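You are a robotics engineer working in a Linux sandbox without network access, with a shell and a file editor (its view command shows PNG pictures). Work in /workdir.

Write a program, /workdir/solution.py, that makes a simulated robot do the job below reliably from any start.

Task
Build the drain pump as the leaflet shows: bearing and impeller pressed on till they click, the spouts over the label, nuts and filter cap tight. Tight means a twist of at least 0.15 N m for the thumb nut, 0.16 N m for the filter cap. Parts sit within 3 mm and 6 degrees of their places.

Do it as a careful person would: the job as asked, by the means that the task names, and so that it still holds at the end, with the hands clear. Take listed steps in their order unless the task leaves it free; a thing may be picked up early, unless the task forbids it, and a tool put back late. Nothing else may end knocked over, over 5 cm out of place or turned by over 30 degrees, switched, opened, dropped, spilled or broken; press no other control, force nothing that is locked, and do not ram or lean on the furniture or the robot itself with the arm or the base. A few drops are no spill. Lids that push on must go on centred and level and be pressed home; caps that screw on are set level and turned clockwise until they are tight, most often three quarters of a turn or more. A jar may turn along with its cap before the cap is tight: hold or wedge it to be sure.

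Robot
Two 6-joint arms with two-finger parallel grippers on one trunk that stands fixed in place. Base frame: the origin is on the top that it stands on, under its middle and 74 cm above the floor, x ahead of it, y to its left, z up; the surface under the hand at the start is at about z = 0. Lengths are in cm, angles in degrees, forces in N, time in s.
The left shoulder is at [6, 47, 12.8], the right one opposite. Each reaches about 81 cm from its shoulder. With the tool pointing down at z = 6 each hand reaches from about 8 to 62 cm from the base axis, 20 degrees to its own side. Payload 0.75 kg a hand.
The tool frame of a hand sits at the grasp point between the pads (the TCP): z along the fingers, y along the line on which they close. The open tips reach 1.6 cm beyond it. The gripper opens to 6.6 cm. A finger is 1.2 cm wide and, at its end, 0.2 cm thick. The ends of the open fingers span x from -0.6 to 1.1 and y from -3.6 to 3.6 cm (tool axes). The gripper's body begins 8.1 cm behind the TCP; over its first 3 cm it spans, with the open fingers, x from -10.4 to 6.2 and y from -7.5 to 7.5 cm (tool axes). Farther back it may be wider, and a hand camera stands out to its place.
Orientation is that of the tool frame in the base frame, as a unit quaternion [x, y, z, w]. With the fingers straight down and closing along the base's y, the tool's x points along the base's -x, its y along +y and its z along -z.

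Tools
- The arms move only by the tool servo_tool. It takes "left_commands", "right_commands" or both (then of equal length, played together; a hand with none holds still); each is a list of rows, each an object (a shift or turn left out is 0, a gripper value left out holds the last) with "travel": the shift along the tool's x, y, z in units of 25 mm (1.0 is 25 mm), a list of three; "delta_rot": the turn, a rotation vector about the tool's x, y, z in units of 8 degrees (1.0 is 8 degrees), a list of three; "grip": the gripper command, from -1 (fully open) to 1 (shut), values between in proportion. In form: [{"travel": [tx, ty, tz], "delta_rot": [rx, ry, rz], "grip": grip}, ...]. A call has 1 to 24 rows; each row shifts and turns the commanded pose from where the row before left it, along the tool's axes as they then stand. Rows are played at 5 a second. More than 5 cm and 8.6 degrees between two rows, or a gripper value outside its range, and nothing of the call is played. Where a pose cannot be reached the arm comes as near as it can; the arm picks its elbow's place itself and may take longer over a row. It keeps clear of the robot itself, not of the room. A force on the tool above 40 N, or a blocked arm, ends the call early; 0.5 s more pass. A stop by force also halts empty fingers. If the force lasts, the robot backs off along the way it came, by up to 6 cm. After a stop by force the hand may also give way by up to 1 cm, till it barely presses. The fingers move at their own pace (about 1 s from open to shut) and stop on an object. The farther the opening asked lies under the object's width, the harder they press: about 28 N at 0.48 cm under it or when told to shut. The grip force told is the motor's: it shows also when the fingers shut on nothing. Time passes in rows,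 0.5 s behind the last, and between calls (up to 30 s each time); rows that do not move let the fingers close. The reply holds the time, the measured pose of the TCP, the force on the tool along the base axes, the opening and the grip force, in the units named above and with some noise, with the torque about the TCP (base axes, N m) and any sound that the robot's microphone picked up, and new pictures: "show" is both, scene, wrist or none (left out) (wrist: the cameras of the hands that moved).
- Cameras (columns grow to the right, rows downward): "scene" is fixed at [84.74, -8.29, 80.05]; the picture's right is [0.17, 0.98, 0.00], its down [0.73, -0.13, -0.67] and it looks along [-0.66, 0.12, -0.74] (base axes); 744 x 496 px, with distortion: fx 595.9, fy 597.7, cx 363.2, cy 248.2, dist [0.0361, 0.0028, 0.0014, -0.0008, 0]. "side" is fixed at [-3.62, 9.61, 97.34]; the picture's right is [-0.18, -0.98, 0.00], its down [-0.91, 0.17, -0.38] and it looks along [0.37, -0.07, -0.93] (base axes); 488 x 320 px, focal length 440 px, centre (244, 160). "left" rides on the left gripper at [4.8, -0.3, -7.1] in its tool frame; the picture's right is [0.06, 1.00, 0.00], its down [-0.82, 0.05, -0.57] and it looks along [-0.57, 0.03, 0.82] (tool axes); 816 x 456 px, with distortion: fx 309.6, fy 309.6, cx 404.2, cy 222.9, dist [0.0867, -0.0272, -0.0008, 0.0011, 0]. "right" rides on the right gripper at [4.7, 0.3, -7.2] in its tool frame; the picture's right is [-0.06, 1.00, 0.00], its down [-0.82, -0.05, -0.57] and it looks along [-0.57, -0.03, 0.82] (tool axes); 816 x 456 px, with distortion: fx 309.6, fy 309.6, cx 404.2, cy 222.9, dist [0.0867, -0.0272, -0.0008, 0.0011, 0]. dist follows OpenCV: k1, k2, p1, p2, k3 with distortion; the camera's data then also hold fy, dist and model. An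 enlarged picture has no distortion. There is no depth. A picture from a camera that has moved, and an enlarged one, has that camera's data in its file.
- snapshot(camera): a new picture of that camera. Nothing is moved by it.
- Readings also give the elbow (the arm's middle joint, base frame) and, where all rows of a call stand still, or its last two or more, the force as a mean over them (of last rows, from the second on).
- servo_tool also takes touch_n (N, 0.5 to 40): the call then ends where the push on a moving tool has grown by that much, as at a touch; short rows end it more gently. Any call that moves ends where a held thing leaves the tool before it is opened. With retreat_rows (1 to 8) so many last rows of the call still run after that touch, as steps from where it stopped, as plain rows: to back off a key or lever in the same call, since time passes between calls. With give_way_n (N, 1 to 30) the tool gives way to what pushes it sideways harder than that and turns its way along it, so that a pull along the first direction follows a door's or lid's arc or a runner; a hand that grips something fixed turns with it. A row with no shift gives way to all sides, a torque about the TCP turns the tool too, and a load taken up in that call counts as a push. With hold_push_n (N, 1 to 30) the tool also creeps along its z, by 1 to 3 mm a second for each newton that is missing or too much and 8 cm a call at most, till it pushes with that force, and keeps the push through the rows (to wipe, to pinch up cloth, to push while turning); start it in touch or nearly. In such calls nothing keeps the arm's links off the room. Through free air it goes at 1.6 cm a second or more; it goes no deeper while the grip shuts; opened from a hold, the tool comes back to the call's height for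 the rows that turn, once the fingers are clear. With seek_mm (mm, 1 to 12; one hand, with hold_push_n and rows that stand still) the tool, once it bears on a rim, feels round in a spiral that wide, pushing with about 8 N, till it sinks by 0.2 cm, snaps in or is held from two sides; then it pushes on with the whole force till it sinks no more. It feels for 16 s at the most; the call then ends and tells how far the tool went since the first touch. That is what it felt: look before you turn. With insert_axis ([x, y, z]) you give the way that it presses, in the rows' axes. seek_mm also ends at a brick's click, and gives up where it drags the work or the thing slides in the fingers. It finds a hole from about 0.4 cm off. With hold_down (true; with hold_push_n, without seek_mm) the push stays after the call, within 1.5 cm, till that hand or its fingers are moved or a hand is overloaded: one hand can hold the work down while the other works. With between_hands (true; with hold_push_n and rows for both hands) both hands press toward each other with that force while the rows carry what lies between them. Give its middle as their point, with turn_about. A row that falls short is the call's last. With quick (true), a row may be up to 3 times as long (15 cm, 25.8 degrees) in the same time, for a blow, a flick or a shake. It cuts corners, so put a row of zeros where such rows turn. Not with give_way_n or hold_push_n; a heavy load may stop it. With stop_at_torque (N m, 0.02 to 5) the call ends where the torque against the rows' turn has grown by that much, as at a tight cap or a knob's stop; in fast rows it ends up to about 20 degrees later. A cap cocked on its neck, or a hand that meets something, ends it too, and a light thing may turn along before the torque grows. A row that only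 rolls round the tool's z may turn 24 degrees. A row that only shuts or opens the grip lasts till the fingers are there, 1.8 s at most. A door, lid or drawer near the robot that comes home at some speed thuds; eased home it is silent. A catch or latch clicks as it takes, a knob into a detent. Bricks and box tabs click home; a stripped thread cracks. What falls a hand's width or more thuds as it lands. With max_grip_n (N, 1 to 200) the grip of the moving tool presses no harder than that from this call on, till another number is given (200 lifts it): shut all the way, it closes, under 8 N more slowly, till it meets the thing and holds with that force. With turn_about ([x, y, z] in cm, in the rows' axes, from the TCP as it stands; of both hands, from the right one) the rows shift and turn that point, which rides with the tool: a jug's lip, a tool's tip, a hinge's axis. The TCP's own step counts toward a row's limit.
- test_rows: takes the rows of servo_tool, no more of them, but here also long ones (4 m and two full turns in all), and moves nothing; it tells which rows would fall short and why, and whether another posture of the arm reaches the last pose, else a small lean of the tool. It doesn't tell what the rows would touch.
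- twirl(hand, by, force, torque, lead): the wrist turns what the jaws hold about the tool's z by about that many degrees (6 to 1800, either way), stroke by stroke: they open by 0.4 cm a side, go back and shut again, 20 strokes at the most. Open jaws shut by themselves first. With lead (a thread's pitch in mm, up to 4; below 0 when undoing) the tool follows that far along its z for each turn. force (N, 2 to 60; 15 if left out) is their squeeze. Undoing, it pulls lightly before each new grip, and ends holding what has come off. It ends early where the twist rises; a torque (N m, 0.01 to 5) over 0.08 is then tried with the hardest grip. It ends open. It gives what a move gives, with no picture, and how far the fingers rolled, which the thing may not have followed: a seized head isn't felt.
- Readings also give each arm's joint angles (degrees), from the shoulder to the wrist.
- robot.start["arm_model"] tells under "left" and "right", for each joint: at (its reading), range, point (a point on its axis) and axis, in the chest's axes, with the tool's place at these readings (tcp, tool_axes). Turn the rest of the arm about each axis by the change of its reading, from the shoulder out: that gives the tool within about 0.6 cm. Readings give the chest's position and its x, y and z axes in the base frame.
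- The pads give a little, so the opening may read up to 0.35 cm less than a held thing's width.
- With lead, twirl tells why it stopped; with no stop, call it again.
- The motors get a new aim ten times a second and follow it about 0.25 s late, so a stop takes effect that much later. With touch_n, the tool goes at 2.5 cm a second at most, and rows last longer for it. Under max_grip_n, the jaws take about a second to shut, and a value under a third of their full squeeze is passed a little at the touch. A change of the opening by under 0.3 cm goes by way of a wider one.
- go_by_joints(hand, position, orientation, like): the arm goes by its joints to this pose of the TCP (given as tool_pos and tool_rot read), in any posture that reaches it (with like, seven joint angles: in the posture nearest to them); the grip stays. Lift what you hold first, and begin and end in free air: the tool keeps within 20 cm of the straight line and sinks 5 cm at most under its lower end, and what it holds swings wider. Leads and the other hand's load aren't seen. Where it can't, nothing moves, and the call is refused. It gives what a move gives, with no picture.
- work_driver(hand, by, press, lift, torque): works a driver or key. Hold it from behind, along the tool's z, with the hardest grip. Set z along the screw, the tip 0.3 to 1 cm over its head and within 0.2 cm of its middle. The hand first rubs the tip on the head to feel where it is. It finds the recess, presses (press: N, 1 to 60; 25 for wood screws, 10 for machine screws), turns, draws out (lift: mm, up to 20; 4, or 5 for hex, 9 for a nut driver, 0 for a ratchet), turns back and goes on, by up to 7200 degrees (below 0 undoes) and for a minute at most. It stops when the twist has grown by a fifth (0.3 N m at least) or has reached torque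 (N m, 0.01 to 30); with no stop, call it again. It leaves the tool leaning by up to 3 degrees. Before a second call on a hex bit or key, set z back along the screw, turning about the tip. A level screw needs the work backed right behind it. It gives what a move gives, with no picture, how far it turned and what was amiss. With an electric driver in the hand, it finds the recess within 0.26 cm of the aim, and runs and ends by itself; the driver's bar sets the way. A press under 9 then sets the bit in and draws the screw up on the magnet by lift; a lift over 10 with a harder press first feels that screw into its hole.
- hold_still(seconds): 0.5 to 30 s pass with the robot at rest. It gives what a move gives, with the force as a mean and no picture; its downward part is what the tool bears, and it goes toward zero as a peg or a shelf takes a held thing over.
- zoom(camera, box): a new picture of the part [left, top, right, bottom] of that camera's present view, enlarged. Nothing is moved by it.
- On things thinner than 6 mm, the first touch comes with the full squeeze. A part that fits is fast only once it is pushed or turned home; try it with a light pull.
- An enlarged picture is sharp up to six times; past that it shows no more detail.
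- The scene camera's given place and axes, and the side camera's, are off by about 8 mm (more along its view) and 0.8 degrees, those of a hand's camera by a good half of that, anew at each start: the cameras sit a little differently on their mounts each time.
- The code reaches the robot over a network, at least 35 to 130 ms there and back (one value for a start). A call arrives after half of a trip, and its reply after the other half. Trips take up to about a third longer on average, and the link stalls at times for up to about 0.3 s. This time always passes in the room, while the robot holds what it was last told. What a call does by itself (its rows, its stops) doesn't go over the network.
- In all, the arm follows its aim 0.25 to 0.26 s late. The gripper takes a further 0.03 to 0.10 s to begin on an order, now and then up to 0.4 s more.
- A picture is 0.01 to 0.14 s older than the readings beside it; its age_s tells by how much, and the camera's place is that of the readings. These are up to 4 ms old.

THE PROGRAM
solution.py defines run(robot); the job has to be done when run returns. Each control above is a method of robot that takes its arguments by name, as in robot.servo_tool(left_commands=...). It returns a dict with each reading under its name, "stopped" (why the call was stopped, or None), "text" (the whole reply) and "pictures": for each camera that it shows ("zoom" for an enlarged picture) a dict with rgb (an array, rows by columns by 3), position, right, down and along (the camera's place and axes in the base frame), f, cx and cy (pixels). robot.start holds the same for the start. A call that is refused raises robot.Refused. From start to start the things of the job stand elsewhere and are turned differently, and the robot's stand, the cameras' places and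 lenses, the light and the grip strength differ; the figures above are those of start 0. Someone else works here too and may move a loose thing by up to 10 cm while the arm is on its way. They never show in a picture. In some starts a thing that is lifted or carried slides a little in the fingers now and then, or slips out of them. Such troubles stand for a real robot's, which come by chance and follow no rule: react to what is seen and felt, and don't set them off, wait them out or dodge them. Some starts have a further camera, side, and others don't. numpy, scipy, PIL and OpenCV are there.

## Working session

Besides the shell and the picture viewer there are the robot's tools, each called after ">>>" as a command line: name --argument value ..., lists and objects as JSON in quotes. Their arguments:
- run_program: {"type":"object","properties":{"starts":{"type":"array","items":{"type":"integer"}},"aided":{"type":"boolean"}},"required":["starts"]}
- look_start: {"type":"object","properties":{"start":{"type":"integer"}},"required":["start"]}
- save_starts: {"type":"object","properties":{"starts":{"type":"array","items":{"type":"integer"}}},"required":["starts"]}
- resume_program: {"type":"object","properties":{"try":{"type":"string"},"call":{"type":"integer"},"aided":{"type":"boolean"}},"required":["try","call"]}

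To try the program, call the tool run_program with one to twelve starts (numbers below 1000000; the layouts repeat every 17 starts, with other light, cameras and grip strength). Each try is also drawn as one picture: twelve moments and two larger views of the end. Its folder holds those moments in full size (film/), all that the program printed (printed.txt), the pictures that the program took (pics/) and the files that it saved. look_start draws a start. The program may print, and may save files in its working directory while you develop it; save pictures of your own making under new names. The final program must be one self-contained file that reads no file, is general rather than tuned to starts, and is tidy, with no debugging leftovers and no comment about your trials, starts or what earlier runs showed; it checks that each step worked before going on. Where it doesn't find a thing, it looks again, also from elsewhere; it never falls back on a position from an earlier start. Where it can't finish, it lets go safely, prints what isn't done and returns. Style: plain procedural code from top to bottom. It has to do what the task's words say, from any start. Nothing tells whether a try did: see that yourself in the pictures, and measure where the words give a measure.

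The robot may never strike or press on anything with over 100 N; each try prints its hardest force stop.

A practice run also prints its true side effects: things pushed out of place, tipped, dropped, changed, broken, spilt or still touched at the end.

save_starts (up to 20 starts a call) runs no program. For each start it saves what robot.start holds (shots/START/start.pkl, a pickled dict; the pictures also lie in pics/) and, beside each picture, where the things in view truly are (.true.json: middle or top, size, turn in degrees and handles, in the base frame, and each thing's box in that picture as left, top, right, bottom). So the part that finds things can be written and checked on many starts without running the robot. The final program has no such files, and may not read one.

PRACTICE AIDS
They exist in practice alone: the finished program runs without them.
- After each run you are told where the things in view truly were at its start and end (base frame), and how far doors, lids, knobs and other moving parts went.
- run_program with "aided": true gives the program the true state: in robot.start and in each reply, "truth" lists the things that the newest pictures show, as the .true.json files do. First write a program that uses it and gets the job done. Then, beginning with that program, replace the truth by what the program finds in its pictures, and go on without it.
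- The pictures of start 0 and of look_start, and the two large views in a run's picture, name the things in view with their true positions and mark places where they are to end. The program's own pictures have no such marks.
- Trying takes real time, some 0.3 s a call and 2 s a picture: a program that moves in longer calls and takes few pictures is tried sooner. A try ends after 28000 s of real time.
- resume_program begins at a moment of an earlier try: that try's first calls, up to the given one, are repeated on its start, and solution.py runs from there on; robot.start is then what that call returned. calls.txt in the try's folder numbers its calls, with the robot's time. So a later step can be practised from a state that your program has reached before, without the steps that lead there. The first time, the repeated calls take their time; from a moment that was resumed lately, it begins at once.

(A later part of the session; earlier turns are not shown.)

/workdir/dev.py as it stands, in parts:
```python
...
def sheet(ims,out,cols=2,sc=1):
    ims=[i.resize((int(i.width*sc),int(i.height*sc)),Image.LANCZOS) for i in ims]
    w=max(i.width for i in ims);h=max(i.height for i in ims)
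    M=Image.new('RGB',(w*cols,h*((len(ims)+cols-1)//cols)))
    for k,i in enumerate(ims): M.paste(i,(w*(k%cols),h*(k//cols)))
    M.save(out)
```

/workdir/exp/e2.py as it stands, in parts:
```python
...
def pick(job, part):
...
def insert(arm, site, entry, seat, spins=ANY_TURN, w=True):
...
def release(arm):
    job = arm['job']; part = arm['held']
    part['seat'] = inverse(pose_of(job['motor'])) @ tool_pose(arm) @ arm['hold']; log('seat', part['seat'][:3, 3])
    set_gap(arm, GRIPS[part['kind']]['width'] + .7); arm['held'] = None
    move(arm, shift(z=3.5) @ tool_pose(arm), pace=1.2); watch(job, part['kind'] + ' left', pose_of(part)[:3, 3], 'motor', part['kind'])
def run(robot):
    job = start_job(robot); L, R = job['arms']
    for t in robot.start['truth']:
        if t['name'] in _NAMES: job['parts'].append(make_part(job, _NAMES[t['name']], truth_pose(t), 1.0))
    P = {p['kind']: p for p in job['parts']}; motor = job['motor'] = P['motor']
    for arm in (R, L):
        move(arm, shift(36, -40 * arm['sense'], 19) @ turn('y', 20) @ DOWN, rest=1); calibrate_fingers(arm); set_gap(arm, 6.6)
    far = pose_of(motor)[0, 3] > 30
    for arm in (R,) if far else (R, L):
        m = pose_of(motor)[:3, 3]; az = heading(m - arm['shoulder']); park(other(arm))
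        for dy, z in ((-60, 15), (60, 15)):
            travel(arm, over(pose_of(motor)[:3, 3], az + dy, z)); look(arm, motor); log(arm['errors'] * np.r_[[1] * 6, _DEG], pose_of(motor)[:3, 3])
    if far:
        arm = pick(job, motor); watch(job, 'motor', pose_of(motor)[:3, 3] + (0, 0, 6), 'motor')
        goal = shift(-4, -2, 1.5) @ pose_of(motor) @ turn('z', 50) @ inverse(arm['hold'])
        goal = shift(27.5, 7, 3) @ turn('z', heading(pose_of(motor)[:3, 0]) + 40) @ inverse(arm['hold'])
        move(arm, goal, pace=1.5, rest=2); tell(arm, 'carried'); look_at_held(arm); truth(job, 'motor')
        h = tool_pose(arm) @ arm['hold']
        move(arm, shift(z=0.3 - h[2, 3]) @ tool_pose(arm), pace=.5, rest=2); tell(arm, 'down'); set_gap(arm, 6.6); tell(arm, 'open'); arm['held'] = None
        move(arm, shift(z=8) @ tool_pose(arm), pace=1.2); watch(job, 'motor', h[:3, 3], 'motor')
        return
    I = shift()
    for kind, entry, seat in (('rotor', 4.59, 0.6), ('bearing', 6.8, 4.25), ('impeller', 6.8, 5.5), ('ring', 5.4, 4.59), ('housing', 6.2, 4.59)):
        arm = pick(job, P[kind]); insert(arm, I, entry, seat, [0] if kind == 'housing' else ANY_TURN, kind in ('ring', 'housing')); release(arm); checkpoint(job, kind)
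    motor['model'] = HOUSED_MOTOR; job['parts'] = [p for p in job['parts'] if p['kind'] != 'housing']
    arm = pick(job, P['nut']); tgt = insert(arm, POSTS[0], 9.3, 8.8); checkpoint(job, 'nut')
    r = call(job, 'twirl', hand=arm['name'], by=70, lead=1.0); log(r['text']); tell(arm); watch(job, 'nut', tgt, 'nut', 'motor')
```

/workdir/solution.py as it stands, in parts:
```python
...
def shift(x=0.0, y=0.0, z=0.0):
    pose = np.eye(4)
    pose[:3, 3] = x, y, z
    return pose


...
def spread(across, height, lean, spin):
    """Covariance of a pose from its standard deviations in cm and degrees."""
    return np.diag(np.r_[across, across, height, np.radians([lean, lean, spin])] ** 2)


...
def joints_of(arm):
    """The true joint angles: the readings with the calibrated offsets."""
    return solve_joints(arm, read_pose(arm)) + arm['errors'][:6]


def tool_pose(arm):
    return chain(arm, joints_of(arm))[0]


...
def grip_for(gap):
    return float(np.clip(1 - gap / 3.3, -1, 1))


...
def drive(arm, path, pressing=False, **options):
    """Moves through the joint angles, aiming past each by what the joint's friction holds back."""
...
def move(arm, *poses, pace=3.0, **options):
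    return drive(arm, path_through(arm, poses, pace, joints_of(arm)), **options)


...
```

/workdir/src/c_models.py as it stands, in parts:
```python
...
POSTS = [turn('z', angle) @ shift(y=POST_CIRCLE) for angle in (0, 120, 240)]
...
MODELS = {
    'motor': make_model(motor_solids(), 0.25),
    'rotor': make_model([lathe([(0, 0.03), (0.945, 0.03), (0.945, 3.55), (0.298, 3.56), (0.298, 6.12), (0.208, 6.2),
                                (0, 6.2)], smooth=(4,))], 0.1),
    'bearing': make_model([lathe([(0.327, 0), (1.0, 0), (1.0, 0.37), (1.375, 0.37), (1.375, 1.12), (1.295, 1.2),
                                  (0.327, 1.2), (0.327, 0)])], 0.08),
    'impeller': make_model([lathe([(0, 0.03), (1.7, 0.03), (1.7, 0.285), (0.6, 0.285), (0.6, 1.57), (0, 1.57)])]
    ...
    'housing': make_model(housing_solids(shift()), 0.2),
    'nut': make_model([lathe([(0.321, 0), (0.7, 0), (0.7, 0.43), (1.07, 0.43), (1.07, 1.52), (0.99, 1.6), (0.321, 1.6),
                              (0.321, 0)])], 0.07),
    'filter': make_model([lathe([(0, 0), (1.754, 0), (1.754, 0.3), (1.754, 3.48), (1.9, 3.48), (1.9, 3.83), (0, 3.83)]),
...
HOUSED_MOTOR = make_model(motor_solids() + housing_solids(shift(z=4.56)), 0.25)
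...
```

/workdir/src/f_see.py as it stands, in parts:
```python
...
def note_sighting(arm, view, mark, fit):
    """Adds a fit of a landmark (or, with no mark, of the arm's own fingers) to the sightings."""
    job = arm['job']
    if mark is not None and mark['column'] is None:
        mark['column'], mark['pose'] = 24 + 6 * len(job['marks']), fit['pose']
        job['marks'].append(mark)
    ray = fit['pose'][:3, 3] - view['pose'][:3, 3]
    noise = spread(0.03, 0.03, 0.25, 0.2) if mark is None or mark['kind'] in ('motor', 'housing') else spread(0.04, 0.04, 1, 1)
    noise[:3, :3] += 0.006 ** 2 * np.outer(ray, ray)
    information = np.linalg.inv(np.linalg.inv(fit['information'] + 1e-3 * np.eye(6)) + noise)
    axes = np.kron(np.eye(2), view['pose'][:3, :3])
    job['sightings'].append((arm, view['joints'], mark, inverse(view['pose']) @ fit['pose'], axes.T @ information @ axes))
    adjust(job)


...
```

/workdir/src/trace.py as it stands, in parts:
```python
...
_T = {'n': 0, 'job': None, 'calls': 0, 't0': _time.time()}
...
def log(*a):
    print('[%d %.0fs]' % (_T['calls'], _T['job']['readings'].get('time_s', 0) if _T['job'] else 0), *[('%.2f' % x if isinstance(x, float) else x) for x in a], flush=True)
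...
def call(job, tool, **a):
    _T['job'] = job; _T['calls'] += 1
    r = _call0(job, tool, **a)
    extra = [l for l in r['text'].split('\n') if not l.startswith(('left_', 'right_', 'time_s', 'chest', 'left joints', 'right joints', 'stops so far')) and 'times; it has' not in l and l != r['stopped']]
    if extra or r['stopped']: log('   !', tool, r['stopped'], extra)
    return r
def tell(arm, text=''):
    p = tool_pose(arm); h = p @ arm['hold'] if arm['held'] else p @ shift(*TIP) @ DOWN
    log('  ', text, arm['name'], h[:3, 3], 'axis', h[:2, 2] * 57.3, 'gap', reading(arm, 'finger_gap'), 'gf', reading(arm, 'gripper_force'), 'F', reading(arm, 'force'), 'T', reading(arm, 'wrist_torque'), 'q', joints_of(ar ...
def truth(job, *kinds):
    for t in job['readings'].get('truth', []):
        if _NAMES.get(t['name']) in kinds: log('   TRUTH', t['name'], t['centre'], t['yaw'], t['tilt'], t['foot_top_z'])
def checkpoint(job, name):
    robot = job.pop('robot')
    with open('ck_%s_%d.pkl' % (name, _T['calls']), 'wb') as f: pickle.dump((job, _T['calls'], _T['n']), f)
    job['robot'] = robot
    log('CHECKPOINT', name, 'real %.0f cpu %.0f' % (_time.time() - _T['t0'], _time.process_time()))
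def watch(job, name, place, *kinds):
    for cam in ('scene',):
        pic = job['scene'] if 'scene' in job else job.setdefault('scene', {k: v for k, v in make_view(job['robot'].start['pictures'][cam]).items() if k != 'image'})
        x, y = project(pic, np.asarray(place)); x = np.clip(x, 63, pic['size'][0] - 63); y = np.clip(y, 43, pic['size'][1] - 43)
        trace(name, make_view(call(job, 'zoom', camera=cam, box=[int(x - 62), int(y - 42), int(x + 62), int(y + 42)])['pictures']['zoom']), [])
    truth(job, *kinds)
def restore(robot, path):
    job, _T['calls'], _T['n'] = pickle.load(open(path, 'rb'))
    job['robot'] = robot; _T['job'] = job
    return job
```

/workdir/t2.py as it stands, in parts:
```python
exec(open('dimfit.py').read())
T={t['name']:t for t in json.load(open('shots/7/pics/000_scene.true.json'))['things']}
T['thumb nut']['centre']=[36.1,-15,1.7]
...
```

```bash
cd /workdir; grep -v 'TRUTH pump motor\|\[26.8, -42.6\|\[40.6, 3.8' runs/007_start7/printed.txt | sed 's/ T \[.*//; s/ gf [0-9.]*//' | cut -c1-200 | sed -n 5,200p | grep -v '^left\|^right\|^chest'; C=3 python3 tv.py 007_start7 31 32 33 34 35 36 38 39 40 41 42 43 >/dev/null; cp pics/m.png pics/m1.png;  C=3 python3 tv.py 007_start7 44 45 46 47 48 49 50 51 52 53
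```

```text
[14 19s]  #005 motor s=0.74 n=740 [23.96 -3.06  0.74] tilt 1.7 d [ 0.43 -0.63 -0.16 -1.66 -0.3   4.24]
[14 19s] [-0.   -0.13 -0.12  0.92 -1.13  0.01  0.09 -0.28 -0.31  0.11 -0.37  0.16] [23.74 -2.16  0.9 ]
[16 24s]  #006 motor s=0.76 n=720 [23.7  -2.    0.92] tilt 0.5 d [-0.04  0.15  0.02  0.4  -0.3  -0.06]
[16 24s] [ 0.   -0.06 -0.13  0.89 -0.97 -1.11  0.1  -0.3  -0.33 -0.09 -0.31  0.1 ] [23.67 -2.18  0.9 ]
[19 33s]  #007 motor s=0.83 n=685 [23.46 -1.46  1.14] tilt 1.9 d [-0.21  0.72  0.24  0.81  1.7  -3.49]
[19 33s] [ 0.62  0.24  0.   -1.25 -1.55  1.98 -0.25 -0.14  0.36 -0.14 -0.25 -0.05] [23.88 -2.22  0.9 ]
[21 38s]  #008 motor s=0.81 n=718 [23.86 -2.22  0.89] tilt 0.7 d [-0.03 -0.   -0.01  0.47  0.47  0.07]
[21 38s] [ 0.53  0.24 -0.01 -1.42 -1.8   1.55 -0.24 -0.12  0.36 -0.07 -0.31 -0.03] [24.09 -2.31  0.9 ]
[21 38s] PICK rotor right 105 0.50
[24 46s]  #009 rotor s=0.82 n=223 [ 25.36 -21.93   1.05] tilt 0.2 d [ 0.46  0.17  0.15  0.14 -0.13  0.01]
[26 47s]  #010 rotor s=0.80 n=221 [ 25.36 -22.04   0.98] tilt 0.2 d [ 0.07 -0.07  0.07  0.15 -0.18  0.04]
[26 47s]    TRUTH magnet rotor [24.9, -22.1, 4.0] -50.00 0 [0.9, 7.1]
[27 48s] [ 25.28 -22.04   6.12] trim 0.06
[28 50s]    down right [ 25.27 -21.96   6.31] axis [1.56 2.1 ] gap 2.55 F [-3.6, -2.8, 0.3]
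[29 51s]    down right [ 25.24 -22.02   6.06] axis [1.85 2.52] gap 2.55 F [-3.0, -4.0, -0.5]
[30 52s]    shut right [ 25.26 -22.01   6.05] axis [1.85 2.52] gap 0.49 F [-3.2, -2.6, 0.4]
[32 54s]  #011 held rotor s=0.82 n=164 [ 25.19 -22.26   3.94] tilt 0.4 d [-0.04 -0.03  0.09  0.02 -0.47  0.  ]
[32 54s] hold [-0.22 -0.02 -0.16  0.35 -3.43  0.51]
[32 54s]    lifted right [ 25.11 -22.29   3.94] axis [-0.4   0.11] gap 0.49 F [-1.1, -0.5, -5.2]
[32 54s]    TRUTH magnet rotor [24.7, -22.3, 7.0] -50.00 0 [3.9, 10.1]
[32 54s] INSERT rotor 120 0.63
[34 58s]  #012 motor s=0.78 n=598 [24.01 -2.37  0.79] tilt 0.1 d [ 0.04  0.01 -0.1  -0.01  0.05 -0.04]
[35 58s]  #013 held rotor s=0.67 n=166 [23.95 -2.16  7.39] tilt 0.1 d [-0.02 -0.    0.01  0.    0.16 -0.  ]
[36 60s]    hover right [24.06 -2.47  6.1 ] axis [0.   0.33] gap 0.49 F [3.6, 9.0, 1.9]
[37 61s] [23.97 -2.39  5.48] trim 0.08
[37 61s]    trimmed right [23.93 -2.29  6.09] axis [ 0.09 -0.02] gap 0.49 F [0.9, 1.6, -2.9]
[37 61s] miss [-0.03  0.1   0.01  0.03  0.08  0.09]
[38 62s]    entered right [23.91 -2.39  5.01] axis [0.36 1.08] gap 0.49 F [-0.4, -2.5, 2.5]
[39 65s]    seated right [23.99 -2.39  1.54] axis [0.32 0.01] gap 0.49 F [1.0, 4.0, 13.8]
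[40 65s]  #014 rotor
[40 65s]    TRUTH magnet rotor [23.6, -2.4, 4.6] -42.00 1 [1.5, 7.7]
[41 66s]    relaxed right [23.99 -2.39  1.55] axis [0.32 0.01] gap 0.49 F [0.5, 4.1, 8.0]
[41 66s] seat [-0.02  0.    0.66]
[44 68s]  #015 rotor left
[44 68s]    TRUTH magnet rotor [23.5, -2.5, 4.6] -42.00 0 [1.5, 7.7]
[44 68s] CHECKPOINT rotor real 145 cpu 4
[44 68s] PICK bearing left 255 0.50
[47 76s]  #016 bearing s=0.82 n=304 [26.22 23.55  1.08] tilt 0.1 d [ 0.42  0.15  0.18 -0.15  0.01 -0.04]
[49 78s]  #017 bearing s=0.82 n=302 [26.05 23.65  0.96] tilt 0.2 d [-0.05  0.01  0.03  0.16 -0.02 -0.02]
[49 78s]    TRUTH brass bearing [25.8, 23.4, 1.5] 54.00 0 [0.9, 2.1]
[51 80s] [26.07 23.65  1.39] trim 0.05
[52 81s]    down left [26.21 23.46  1.49] axis [ 1.33 -1.32] gap 4.15 F [-3.8, 3.3, 0.6]
[53 82s]    shut left [26.23 23.49  1.49] axis [ 1.28 -1.41] gap 2.58 F [-1.7, 1.2, 1.9]
[55 84s]  #018 held bearing s=0.84 n=273 [26.03 23.81  3.93] tilt 0.2 d [ 0.08 -0.05 -0.01  0.08 -0.21 -0.02]
[55 84s] hold [ 0.11  0.01  0.12 -0.32 -1.98  0.88]
[55 84s]    lifted left [26.04 23.72  3.92] axis [-0.02 -0.13] gap 2.58 F [0.4, 0.0, -4.7]
[55 84s]    TRUTH brass bearing [25.7, 23.6, 4.5] 54.00 0 [3.9, 5.1]
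[55 84s] INSERT bearing 240 1.60
[57 87s]  #019 motor s=0.70 n=435 [23.88 -2.36  0.84] tilt 0.2 d [-0.01 -0.02 -0.05  0.21 -0.13  0.08]
[58 87s]  #020 held bearing s=0.75 n=275 [24.02 -2.33  9.2 ] tilt 0.9 d [-0.    0.01 -0.01  0.24 -0.03  0.04]
[59 89s]    hover left [23.84 -2.39  7.85] axis [ 0.14 -0.45] gap 2.58 F [5.4, -15.3, 1.4]
[59 89s] [23.88 -2.38  7.69] trim 0.05
[59 89s]    trimmed left [23.84 -2.39  7.85] axis [ 0.14 -0.45] gap 2.58 F [5.4, -15.3, 1.4]
[59 89s] miss [-0.04 -0.02 -0.45  0.41  0.16  0.11]
[60 90s]    entered left [23.83 -2.36  7.43] axis [ 0.3  -0.73] gap 2.58 F [-2.2, 3.6, 1.4]
[61 92s]    ! servo_tool None ['heard: snap']
[61 92s]    seated left [23.82 -2.38  5.23] axis [0.14 0.02] gap 2.58 F [1.4, -3.5, 13.5]
[62 92s]  #021 bearing
[62 92s]    TRUTH brass bearing [23.5, -2.5, 5.8] 76.00 0 [5.1, 6.4]
[63 94s]    relaxed left [23.83 -2.38  5.24] axis [ 0.11 -0.08] gap 2.58 F [-4.5, 8.6, 0.3]
[63 94s] seat [ 0.05 -0.01  4.35]
[66 96s]  #022 bearing left
[66 96s]    TRUTH brass bearing [23.5, -2.5, 5.8] 76.00 0 [5.2, 6.4]
[66 96s] CHECKPOINT bearing real 210 cpu 5
[66 96s] PICK impeller left 135 0.55
[68 100s]  #023 impeller s=0.83 n=394 [18.48 24.4   0.76] tilt 0.1 d [ 0.38  0.3  -0.14  0.02 -0.09  1.79]
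[70 102s]  #024 impeller s=0.81 n=411 [18.47 24.41  0.76] tilt 0.1 d [-0.01  0.01 -0.   -0.09  0.02 -0.1 ]
[70 102s]    TRUTH impeller [18.1, 24.1, 1.7] 129.00 0 [0.9, 2.5]
[73 105s] [18.47 24.41  1.36] trim 0.06
[74 106s]    down left [18.6  24.21  1.54] axis [ 1.19 -2.32] gap 3.19 F [-2.6, 3.0, 1.4]
[75 108s]    down left [18.52 24.38  1.2 ] axis [ 1.57 -3.22] gap 3.19 F [-2.3, 4.0, 0.3]
[76 108s]    down left [18.63 24.18  1.66] axis [ 1.12 -2.23] gap 3.19 F [1.7, -2.3, -3.5]
[77 110s]    shut left [18.66 24.16  1.69] axis [ 1.12 -2.23] gap 1.48 F [-1.1, -1.1, 0.1]
[79 111s]  #025 held impeller s=0.74 n=314 [18.62 24.34  3.57] tilt 0.8 d [ 0.19 -0.29  0.04  0.54  0.28  0.46]
[79 111s] hold [-0.08  0.02  0.28 -1.01 -1.66  0.21]
[79 111s]    lifted left [18.62 24.24  3.53] axis [ 0.53 -0.67] gap 1.45 F [-0.6, -0.2, -5.1]
[79 111s]    TRUTH impeller [18.2, 24.1, 4.5] 130.00 1 [3.7, 5.3]
[79 111s] INSERT impeller 330 0.87
[81 115s]  #026 motor s=0.73 n=565 [23.86 -2.34  0.89] tilt 0.2 d [-0.01  0.04 -0.    0.08 -0.2  -0.  ]
[82 115s]  #027 held impeller s=0.71 n=315 [23.6  -2.49  8.9 ] tilt 1.1 d [-0.    0.02  0.    0.43  0.06  0.36]
[83 117s]    hover left [24.   -2.32  8.01] axis [ 0.28 -0.29] gap 1.45 F [4.6, -14.6, 1.8]
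[85 119s] [23.85 -2.35  7.7 ] trim 0.09
[85 119s]    trimmed left [23.86 -2.48  8.27] axis [ 0.05 -0.01] gap 1.45 F [3.6, -8.0, -1.4]
[85 119s] miss [ 0.01 -0.14 -0.02 -0.02  0.1  -0.36]
[86 121s]    entered left [23.98 -2.43  7.59] axis [ 0.17 -0.48] gap 1.42 F [-2.0, 5.1, 1.7]
[87 122s]    ! servo_tool None ['heard: snap']
[87 122s]    seated left [23.85 -2.42  6.33] axis [-0.29  0.33] gap 1.42 F [5.1, -11.7, 6.0]
[88 122s]  #028 impeller
[88 122s]    TRUTH impeller [23.5, -2.5, 7.2] 163.00 0 [6.4, 8.0]
[89 123s]    relaxed left [23.83 -2.4   6.34] axis [-0.28  0.33] gap 1.42 F [2.9, -4.7, 1.4]
[89 123s] seat [0.04 0.05 5.44]
[92 126s]  #029 impeller left
[92 126s]    TRUTH impeller [23.5, -2.4, 7.2] 163.00 0 [6.4, 8.0]
[92 126s] CHECKPOINT impeller real 283 cpu 7
[92 126s] PICK ring left 45 0.50
[94 130s]  #030 ring s=0.84 n=270 [34.39 14.89  1.56] tilt 0.1 d [ 0.29  0.09 -0.14  0.08 -0.08 -0.  ]
[96 132s]  #031 ring s=0.82 n=273 [34.37 14.89  1.58] tilt 0.1 d [-0.01 -0.01  0.02 -0.01  0.05  0.06]
[96 132s]    TRUTH seal ring [34.1, 14.8, 2.0] -91.00 0 [1.7, 2.2]
[99 136s] [34.38 14.89  1.47] trim 0.04
[100 137s]    down left [34.47 14.92  1.74] axis [ 0.67 -0.73] gap 6.61 F [-0.4, -0.7, 1.8]
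[101 138s]    down left [34.43 14.99  1.61] axis [ 0.88 -0.82] gap 6.61 F [-2.5, 2.2, 5.7]
[102 140s]    shut left [34.39 15.    1.61] axis [ 0.94 -0.97] gap 6.09 F [-0.2, -0.9, 6.2]
[104 141s]  #032 held ring s=0.86 n=264 [34.32 15.14  4.16] tilt 0.4 d [ 0.1   0.04  0.01 -0.05  0.05 -0.  ]
[104 141s] hold [-0.12  0.01  0.12 -0.   -1.33  0.4 ]
[104 141s]    lifted left [34.37 15.09  4.13] axis [ 0.25 -0.29] gap 6.09 F [-0.3, -0.9, -4.6]
[104 141s]    TRUTH seal ring [34.0, 15.1, 4.5] -91.00 0 [4.3, 4.8]
[104 141s] INSERT ring 45 1.62
[106 146s]  #033 motor s=0.68 n=712 [23.85 -2.35  0.88] tilt 0.1 d [-0.   -0.01 -0.02 -0.12 -0.05 -0.04]
[107 146s]  #034 held ring s=0.83 n=264 [23.84 -2.42  8.27] tilt 0.8 d [ 0.    0.    0.   -0.01  0.04 -0.  ]
[108 148s]    hover left [23.95 -2.37  6.91] axis [-0.06 -0.11] gap 6.09 F [-0.1, -0.7, 2.5]
[109 149s] [23.83 -2.34  6.3 ] trim 0.07
[109 149s]    trimmed left [23.84 -2.32  6.79] axis [ 0.12 -0.25] gap 6.09 F [0.4, 0.8, 2.6]
[109 149s] miss [ 0.01  0.01 -0.11  0.28  0.14 -0.  ]
[110 149s]  #035 ring
[110 149s]    TRUTH seal ring [23.6, -2.4, 7.1] -120.00 0 [6.8, 7.4]
[111 150s]    entered left [23.74 -2.26  6.09] axis [ 0.5 -0.7] gap 6.09 F [-1.2, 3.8, 3.4]
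[112 152s]    seated left [23.8  -2.39  5.47] axis [-0.05 -0.1 ] gap 6.09 F [4.1, -5.3, 10.5]
[113 152s]  #036 ring
[113 152s]    TRUTH seal ring [23.5, -2.4, 5.8] -120.00 0 [5.5, 6.0]
[114 153s]    relaxed left [23.79 -2.35  5.48] axis [-0.03 -0.26] gap 6.09 F [-3.0, 9.1, 1.0]
[114 153s] seat [0.05 0.01 4.58]
[117 156s]  #037 ring left
[117 156s]    TRUTH seal ring [23.5, -2.4, 5.8] -120.00 0 [5.5, 6.0]
[117 156s] CHECKPOINT ring real 356 cpu 9
[117 156s] PICK housing right 120 0.50
[120 163s]  #038 housing s=0.77 n=488 [ 37.87 -24.14   0.91] tilt 0.2 d [ 0.37  0.16  0.01  0.11 -0.11  1.73]
[122 165s]  #039 housing s=0.74 n=416 [ 37.83 -24.17   0.92] tilt 0.1 d [-0.01 -0.03  0.02  0.02 -0.1  -0.01]
[122 165s]    TRUTH pump housing [37.4, -24.3, 4.7] -91.00 0 [0.9, 8.5]
[122 165s] [ 37.81 -24.15   6.9 ] trim 0.06
[123 166s]    down right [ 37.83 -24.28   6.78] axis [2.57 1.51] gap 6.58 F [-0.5, 0.9, 1.8]
[124 168s]    shut right [ 37.83 -24.3    6.75] axis [2.57 1.51] gap 4.87 F [0.3, 0.8, 3.9]
[126 169s]  #040 held housing s=0.70 n=408 [ 37.77 -24.33   3.67] tilt 0.0 d [ 0.06 -0.1   0.01  0.2  -0.28 -0.63]
[126 169s] hold [-0.37  0.02 -0.18 -0.06 -3.37  0.68]
[126 169s]    lifted right [ 37.73 -24.33   3.67] axis [0.07 0.11] gap 4.87 F [-0.2, -0.6, -5.5]
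[126 169s]    TRUTH pump housing [37.4, -24.4, 7.5] -91.00 0 [3.7, 11.3]
[126 169s] INSERT housing 0 1.05
[128 175s]  #041 motor s=0.73 n=131 [23.77 -2.4   0.78] tilt 0.3 d [-0.02 -0.05 -0.11 -0.12 -0.25  0.02]
[129 175s]  #042 held housing s=0.75 n=408 [23.47 -2.36  8.63] tilt 0.8 d [ 0.    0.   -0.    0.05  0.02 -0.01]
[130 177s]    hover right [23.9  -2.46  7.69] axis [0.21 0.18] gap 4.87 F [1.2, 3.3, 2.0]
[134 181s] [23.72 -2.38  7.09] trim 0.06
[134 181s]    trimmed right [23.69 -2.36  7.57] axis [-0.01  0.26] gap 4.87 F [0.2, 1.1, 0.5]
[134 181s] miss [-0.02  0.05 -0.12 -0.24  0.05  0.02]
[135 181s]  #043 housing
[135 181s]    TRUTH pump housing [23.4, -2.3, 11.5] -166.00 0 [7.6, 15.4]
[136 183s]    entered right [23.57 -2.34  7.16] axis [0.19 0.79] gap 4.87 F [-3.1, -8.5, 3.1]
[137 185s]    seated right [23.65 -1.98  7.  ] axis [-0.5  -1.65] gap 4.87 F [0.7, 2.4, 20.9]
[138 185s]  #044 housing
[138 185s]    TRUTH pump housing [23.3, -2.2, 11.0] -167.00 0 [7.2, 14.8]
[139 186s]    relaxed right [23.64 -1.96  7.02] axis [-0.46 -1.54] gap 4.87 F [-5.4, -9.0, 2.3]
[139 186s] seat [-0.03 -0.43  6.13]
[142 188s]  #045 housing left
[142 188s]    TRUTH pump housing [23.3, -2.2, 11.0] -167.00 0 [7.2, 14.8]
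[142 188s] CHECKPOINT housing real 436 cpu 11
[142 188s] PICK nut right 165 0.50
[144 194s]  #046 nut s=0.75 n=291 [ 36.34 -15.08   1.35] tilt 0.3 d [ 0.24 -0.08  0.45  0.27  0.22 -0.02]
[146 195s]  #047 nut s=0.73 n=287 [ 36.42 -15.07   1.21] tilt 0.1 d [-0.03 -0.05  0.16 -0.02  0.07 -0.1 ]
[146 195s]    TRUTH thumb nut [36.1, -15.0, 1.7] -113.00 0 [0.9, 2.5]
[150 199s] [ 36.2  -15.28   1.81] trim 0.08
[151 201s]    down right [ 36.34 -15.28   2.04] axis [0.77 0.95] gap 3.57 F [-7.0, -5.7, -0.2]
[152 202s]    down right [ 36.35 -15.27   1.9 ] axis [0.98 1.05] gap 3.57 F [-6.8, -7.3, 0.1]
[153 203s]    shut right [ 36.35 -15.26   1.88] axis [1.04 1.2 ] gap 2.09 F [-6.9, -6.1, 1.1]
[155 205s]  #048 held nut s=0.69 n=272 [ 36.33 -15.17   3.85] tilt 0.7 d [ 0.04 -0.04 -0.01  0.25  0.26 -0.02]
[155 205s] hold [ 0.09  0.03  0.07 -0.5  -1.59  2.8 ]
[155 205s]    lifted right [ 36.3  -15.19   3.87] axis [ 0.68 -0.27] gap 2.09 F [-1.3, 0.0, -5.6]
[155 205s]    TRUTH thumb nut [36.1, -15.2, 4.4] -113.00 0 [3.6, 5.2]
[155 205s] INSERT nut 75 0.71
[157 209s]  #049 motor s=0.55 n=529 [23.7  -2.36  0.77] tilt 0.4 d [-0.07  0.01 -0.11 -0.34 -0.12 -0.07]
[158 209s]  #050 held nut s=0.67 n=272 [25.22 -7.73 12.02] tilt 0.8 d [ 0.01 -0.    0.01  0.14 -0.25 -0.03]
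[159 211s]    hover right [25.21 -7.67 11.05] axis [-0.12 -0.46] gap 2.09 F [1.2, 1.6, 3.6]
[160 212s] [25.13 -7.77 10.19] trim 0.02
[160 212s]    trimmed right [25.16 -7.76 10.9 ] axis [-0.16 -0.2 ] gap 2.09 F [1.4, 2.3, 3.8]
[160 212s] miss [ 0.02  0.    0.11  0.28 -0.13 -0.09]
[161 212s]  #051 nut
[161 212s]    TRUTH thumb nut [24.8, -7.7, 11.5] -21.00 1 [10.6, 12.3]
[162 214s]    entered right [25.16 -7.75 10.81] axis [0.06 0.08] gap 2.09 F [-3.9, -6.5, 14.0]
[163 216s]    seated right [25.16 -7.61  9.53] axis [-0.23 -0.05] gap 2.09 F [-0.9, -1.4, 21.1]
[164 216s]  #052 nut
[164 216s]    TRUTH thumb nut [24.8, -7.6, 11.4] -21.00 0 [10.6, 12.2]
[165 217s]    relaxed right [25.16 -7.6   9.52] axis [-0.12 -0.09] gap 2.09 F [-3.0, -8.4, 14.2]
[165 217s] CHECKPOINT nut real 512 cpu 13
[166 261s]    ! twirl the arm has no room for the strokes ['fingers rolled: 61.0', 'strokes: 4', 'stopped: the arm has no room for the strokes']
[166 261s] time_s: 260.7
```

```bash
cd /workdir && C=3 python3 tv.py 007_start7 37 40 41 43 44 45 48 52 53
```

```text
(no output)
```

View /workdir/pics/m.png

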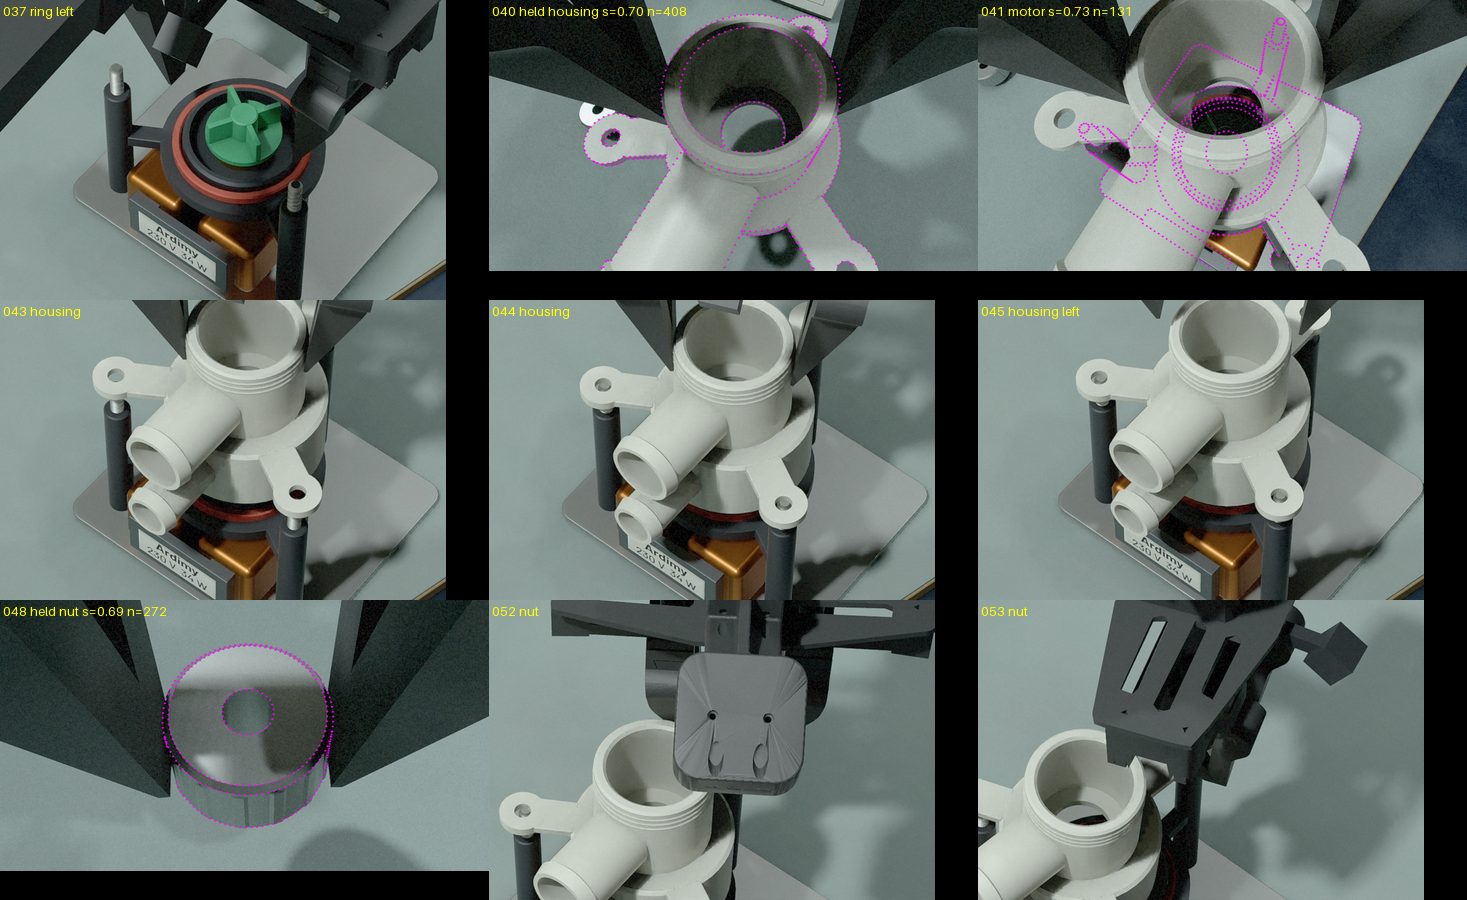

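```bash
cd /workdir && cat > t8.py <<'EOF'
import json,glob,numpy as np
from dev import *
import collections
S=collections.defaultdict(set); ims=[]
for s in range(17):
    best=None
    for f in sorted(glob.glob(f'shots/{s}/pics/*.true.json')):
        d=json.load(open(f))
        for t in (d if isinstance(d,list) else d.get('things',d.get('truth'))):
            if t['tilt']<1: S[t['name']].add(tuple(t['size']))
            if t['name']=='impeller':
                b=t['box']
                if best is None or b[2]-b[0]>best[0]: best=(b[2]-b[0],f,b)
    b=best[2]; cx,cy=(b[0]+b[2])/2,(b[1]+b[3])/2; r=best[0]*.7
    im=Image.open(best[1].replace('.true.json','.png')).convert('RGB').resize((240,240),Image.LANCZOS,(max(cx-r,0),max(cy-r,0),cx+r,min(cy+r,456)))
    im=Image.fromarray((255*(np.asarray(im)/255.)**.6).astype('uint8')); ImageDraw.Draw(im).text((3,3),str(s),font_size=16); ims.append(im)
for k,v in S.items(): print(k,v)
sheet(ims,'pics/m1.png',6)
EOF
python3 t8.py; C=3 python3 tv.py 007_start7 23 24 25 46 47 49
```

```text
Traceback (most recent call last):
  File "/workdir/t8.py", line 12, in <module>
    b=t['box']
      ~^^^^^^^
KeyError: 'box'
```

View /workdir/pics/m.png

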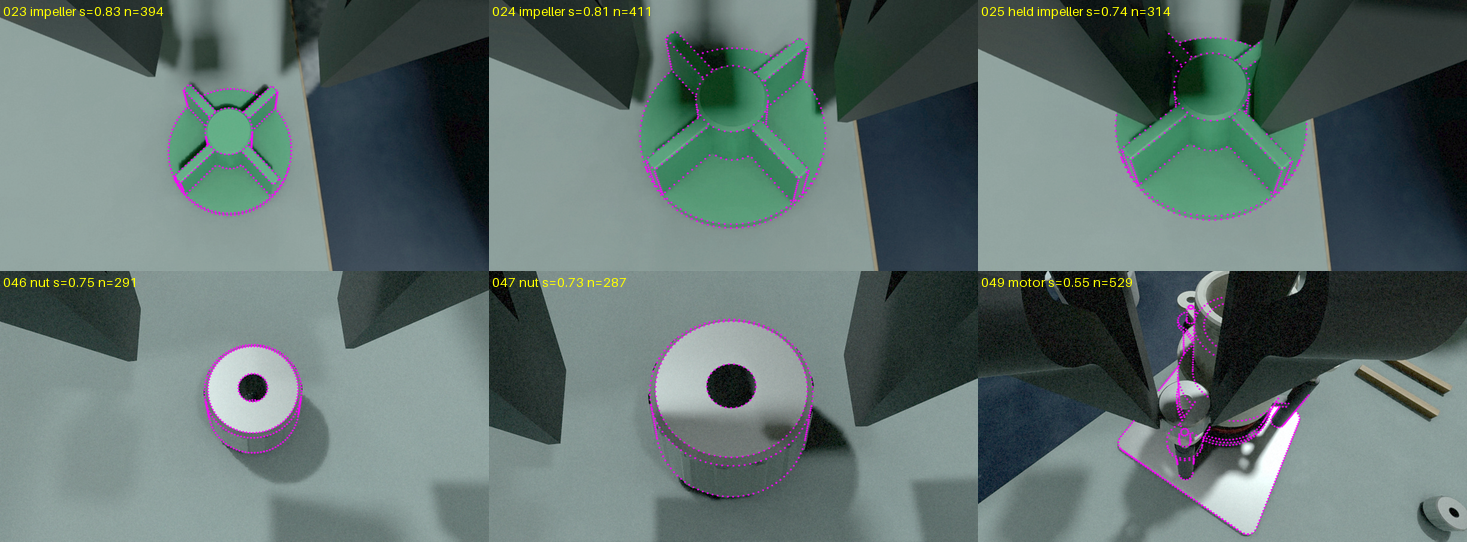

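View /workdir/pics/m1.png

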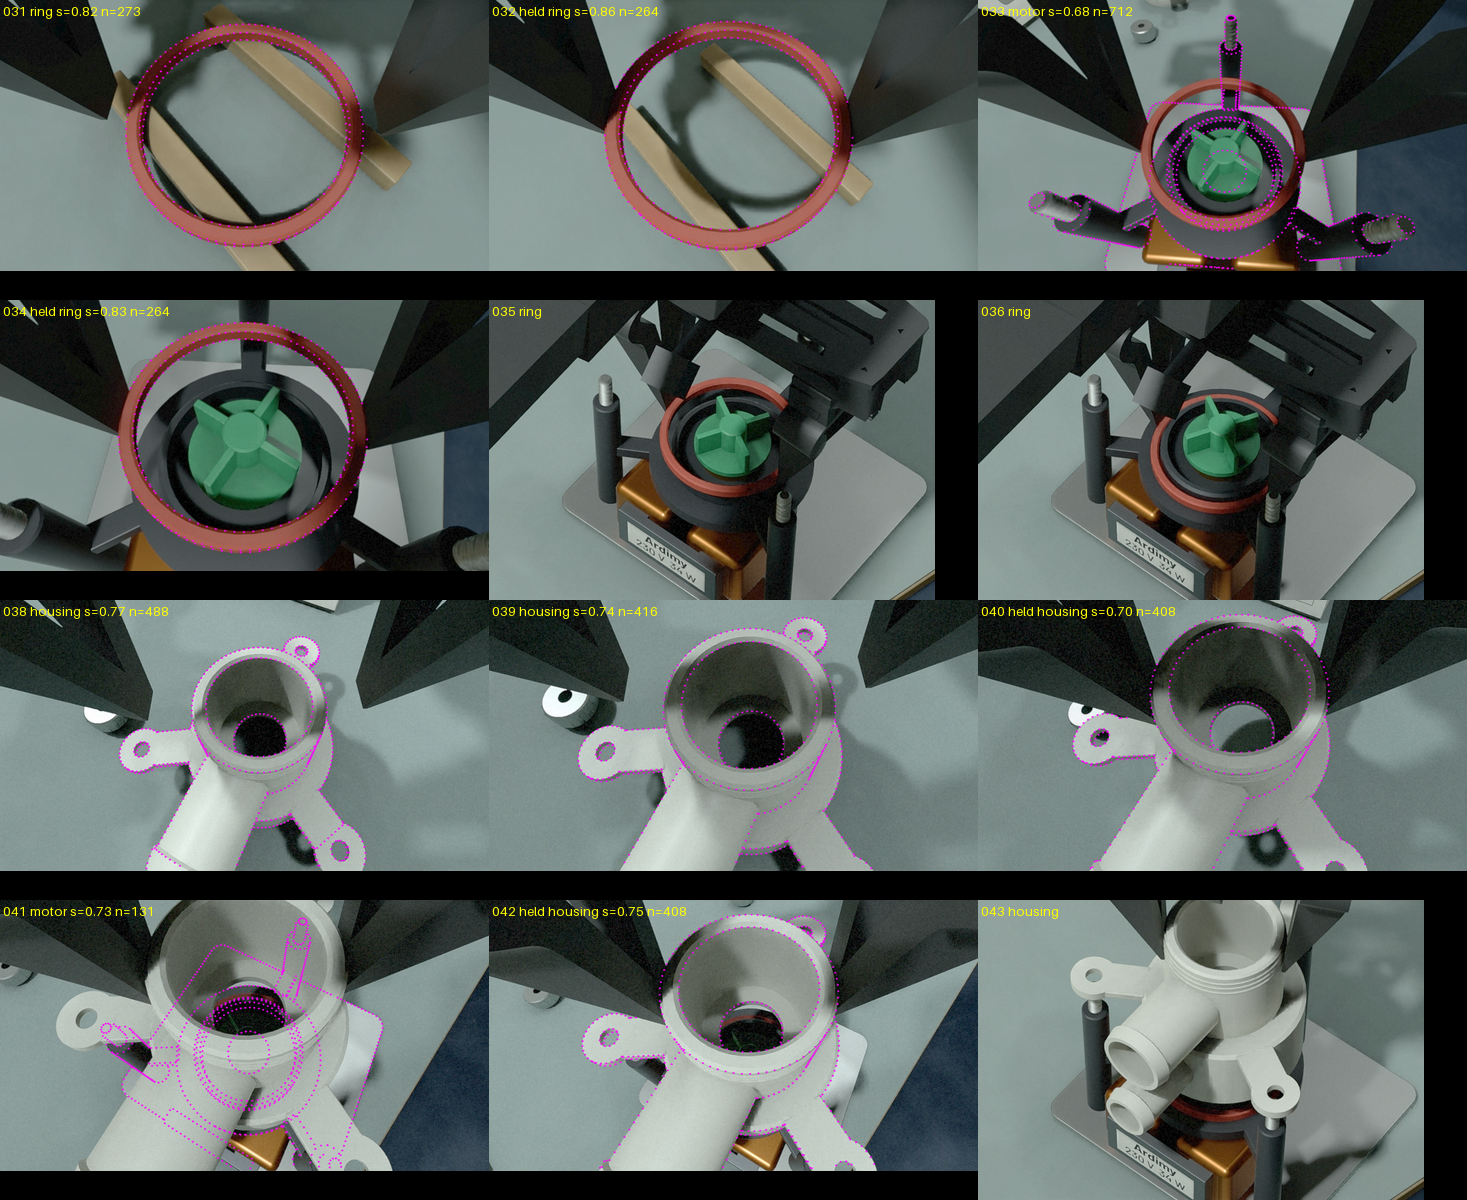

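```bash
cd /workdir && python3 - <<'EOF'
import json,glob,collections
S=collections.defaultdict(set)
for f in sorted(glob.glob(f'shots/*/pics/*.true.json')):
    d=json.load(open(f))
    for t in (d if isinstance(d,list) else d.get('things',d.get('truth'))):
        if t['tilt']<1: S[t['name']].add(tuple(t['size']))
for k,v in S.items(): print(k,v)
print(t)
EOF
sed -n 130,138p runs/007_start7/calls.txt | cut -c1-200
python3 - <<'EOF'
p='/workdir/src/c_models.py'; s=open(p).read()
s=s.replace("""[(0.321, 0), (0.7, 0), (0.7, 0.43), (1.07, 0.43), (1.07, 1.52), (0.99, 1.6), (0.321, 1.6),
                              (0.321, 0)]""","""[(0.33, 0), (0.7, 0), (0.7, 0.4), (1.1, 0.4), (1.1, 1.52), (1.02, 1.6), (0.33, 1.6),
                              (0.33, 0)]""")
s=s.replace("""[(0.327, 0), (1.0, 0), (1.0, 0.37), (1.375, 0.37), (1.375, 1.12), (1.295, 1.2),
                                  (0.327, 1.2), (0.327, 0)]""","""[(0.33, 0), (1.0, 0), (1.0, 0.36), (1.395, 0.36), (1.395, 1.12), (1.315, 1.2),
                                  (0.33, 1.2), (0.33, 0)]""")
open(p,'w').write(s)
p='/workdir/src/f_see.py'; s=open(p).read()
s=s.replace("""    noise = spread(0.03, 0.03, 0.25, 0.2) if mark is None or mark['kind'] in ('motor', 'housing') else spread(0.04, 0.04, 1, 1)
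    noise[:3, :3] += 0.006 ** 2 * np.outer(ray, ray)
""","""    large = mark is None or mark['kind'] in ('motor', 'housing')
    noise = spread(0.03, 0.03, 0.25, 0.2) if large else spread(0.04, 0.04, 1, 1)
    noise[:3, :3] += (0.006 if large else 0.015) ** 2 * np.outer(ray, ray)
""")
open(p,'w').write(s)
s=open('/workdir/exp/e2.py').read()
open('/workdir/exp/lib2.py','w').write(s[:s.index('def run(')])
EOF
cat > exp/e3.py <<'EOF'
def nut_truth(job, tgt, kind='thumb nut'):
    return min((t for t in job['readings']['truth'] if t['name'] == kind), key=lambda t: np.linalg.norm(np.array(t['centre']) - tgt))
def rows(arm, r, **o): return call(arm['job'], 'servo_tool', **{arm['name'] + '_commands': r}, **o)
def screw(arm, tgt, kind, width, sweep, n):
    job = arm['job']; z0 = nut_truth(job, tgt, kind)['centre'][2]; h0 = tool_pose(arm)[2, 3]; stops = 0; k = int(np.ceil(sweep / 18))
    for i in range(n):
        q0 = joints_of(arm)[5]
        r = rows(arm, [{'grip': 1}] + [{'delta_rot': [0, 0, sweep / k / 8]}] * k, stop_at_torque=0.25, show='wrist' if i < 6 or i % 3 == 0 or stops else 'none')
        t = nut_truth(job, tgt, kind); tell(arm, 'stroke %d' % i); log('    ', t['centre'], t['yaw'], t['tilt'], t['foot_top_z']); truth(job, 'motor')
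        stops += bool(r['stopped'])
        if stops >= 2: break
        back = abs(joints_of(arm)[5] - q0); dz = (tool_pose(arm)[2, 3] - h0) - (t['centre'][2] - z0)
        rows(arm, [{'grip': grip_for(width + .6)}] + [{'delta_rot': [0, 0, -back / k / 8]}] * k + [{'travel': [0, 0, float(np.clip(dz, -.1, .2)) / 2.5]}])
def run(robot):
    job = restore(robot, '/workdir/runs/007_start7/ck_housing_142.pkl'); _T['calls'] = 136
    job['readings'].update({k: v for k, v in robot.start.items() if k != 'pictures'})
    P = {p['kind']: p for p in job['parts']}; motor = job['motor']; arm = job['arms'][1]; arm['held'] = P['housing']; P['housing']['seat'] = None
    tell(arm); r = rows(arm, [{}] * 3, seek_mm=5, hold_push_n=8); log(r['text']); tell(arm, 'seek'); watch(job, 'housing', tool_pose(arm)[:3, 3] - (0, 0, 5), 'housing', 'motor')
    h = tool_pose(arm) @ arm['hold']
    move(arm, shift(z=5.0 - h[2, 3]) @ tool_pose(arm), pace=.6, rest=1, pressing=True); tell(arm, 'seated')
    drive(arm, [joints_of(arm)], rest=1); release(arm); checkpoint(job, 'housing')
    if P['housing']['seat'][2, 3] > 5.2: return
    motor['model'] = HOUSED_MOTOR; job['parts'] = [p for p in job['parts'] if p['kind'] != 'housing']
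    for p in job['parts']:
        if p is not motor: p['model'] = MODELS[p['kind']]
    arm = pick(job, P['nut']); tgt = insert(arm, POSTS[0], 9.3, 9.0); checkpoint(job, 'nut')
    screw(arm, tgt, 'thumb nut', 2.2, 70, 14)
EOF
cat src/[a-g]_*.py src/trace.py exp/lib2.py exp/e3.py > solution.py && python3 -c "import solution"
```

```text
pump motor {(13.2, 11.8, 9.3)}
magnet rotor {(1.9, 1.9, 6.2)}
seal ring {(6.2, 6.2, 0.5)}
pump housing {(11.6, 13.4, 7.6)}
fluff filter {(3.8, 3.8, 5.2)}
brass bearing {(2.8, 2.7, 1.2)}
impeller {(3.4, 3.4, 1.6)}
thumb nut {(2.2, 2.1, 1.6)}
filter cap {(5.8, 5.8, 3.9)}
drain pump kit board {(90.0, 54.0, 1.7)}
leaflet {(42.0, 19.3, 26.5)}
{'name': 'leaflet', 'centre': [60.0, -2.7, 14.2], 'size': [42.0, 19.3, 26.5], 'yaw': -90.0, 'tilt': 0, 'foot_top_z': [0.9, 27.4], 'box': [50, 32, 182, 192]}
130 177.4 s servo_tool
131 178.4 s servo_tool
132 179.4 s servo_tool
133 180.4 s servo_tool
134 181.3 s servo_tool
135 181.4 s zoom
136 183.1 s servo_tool
137 184.8 s servo_tool
138 184.9 s zoom
```

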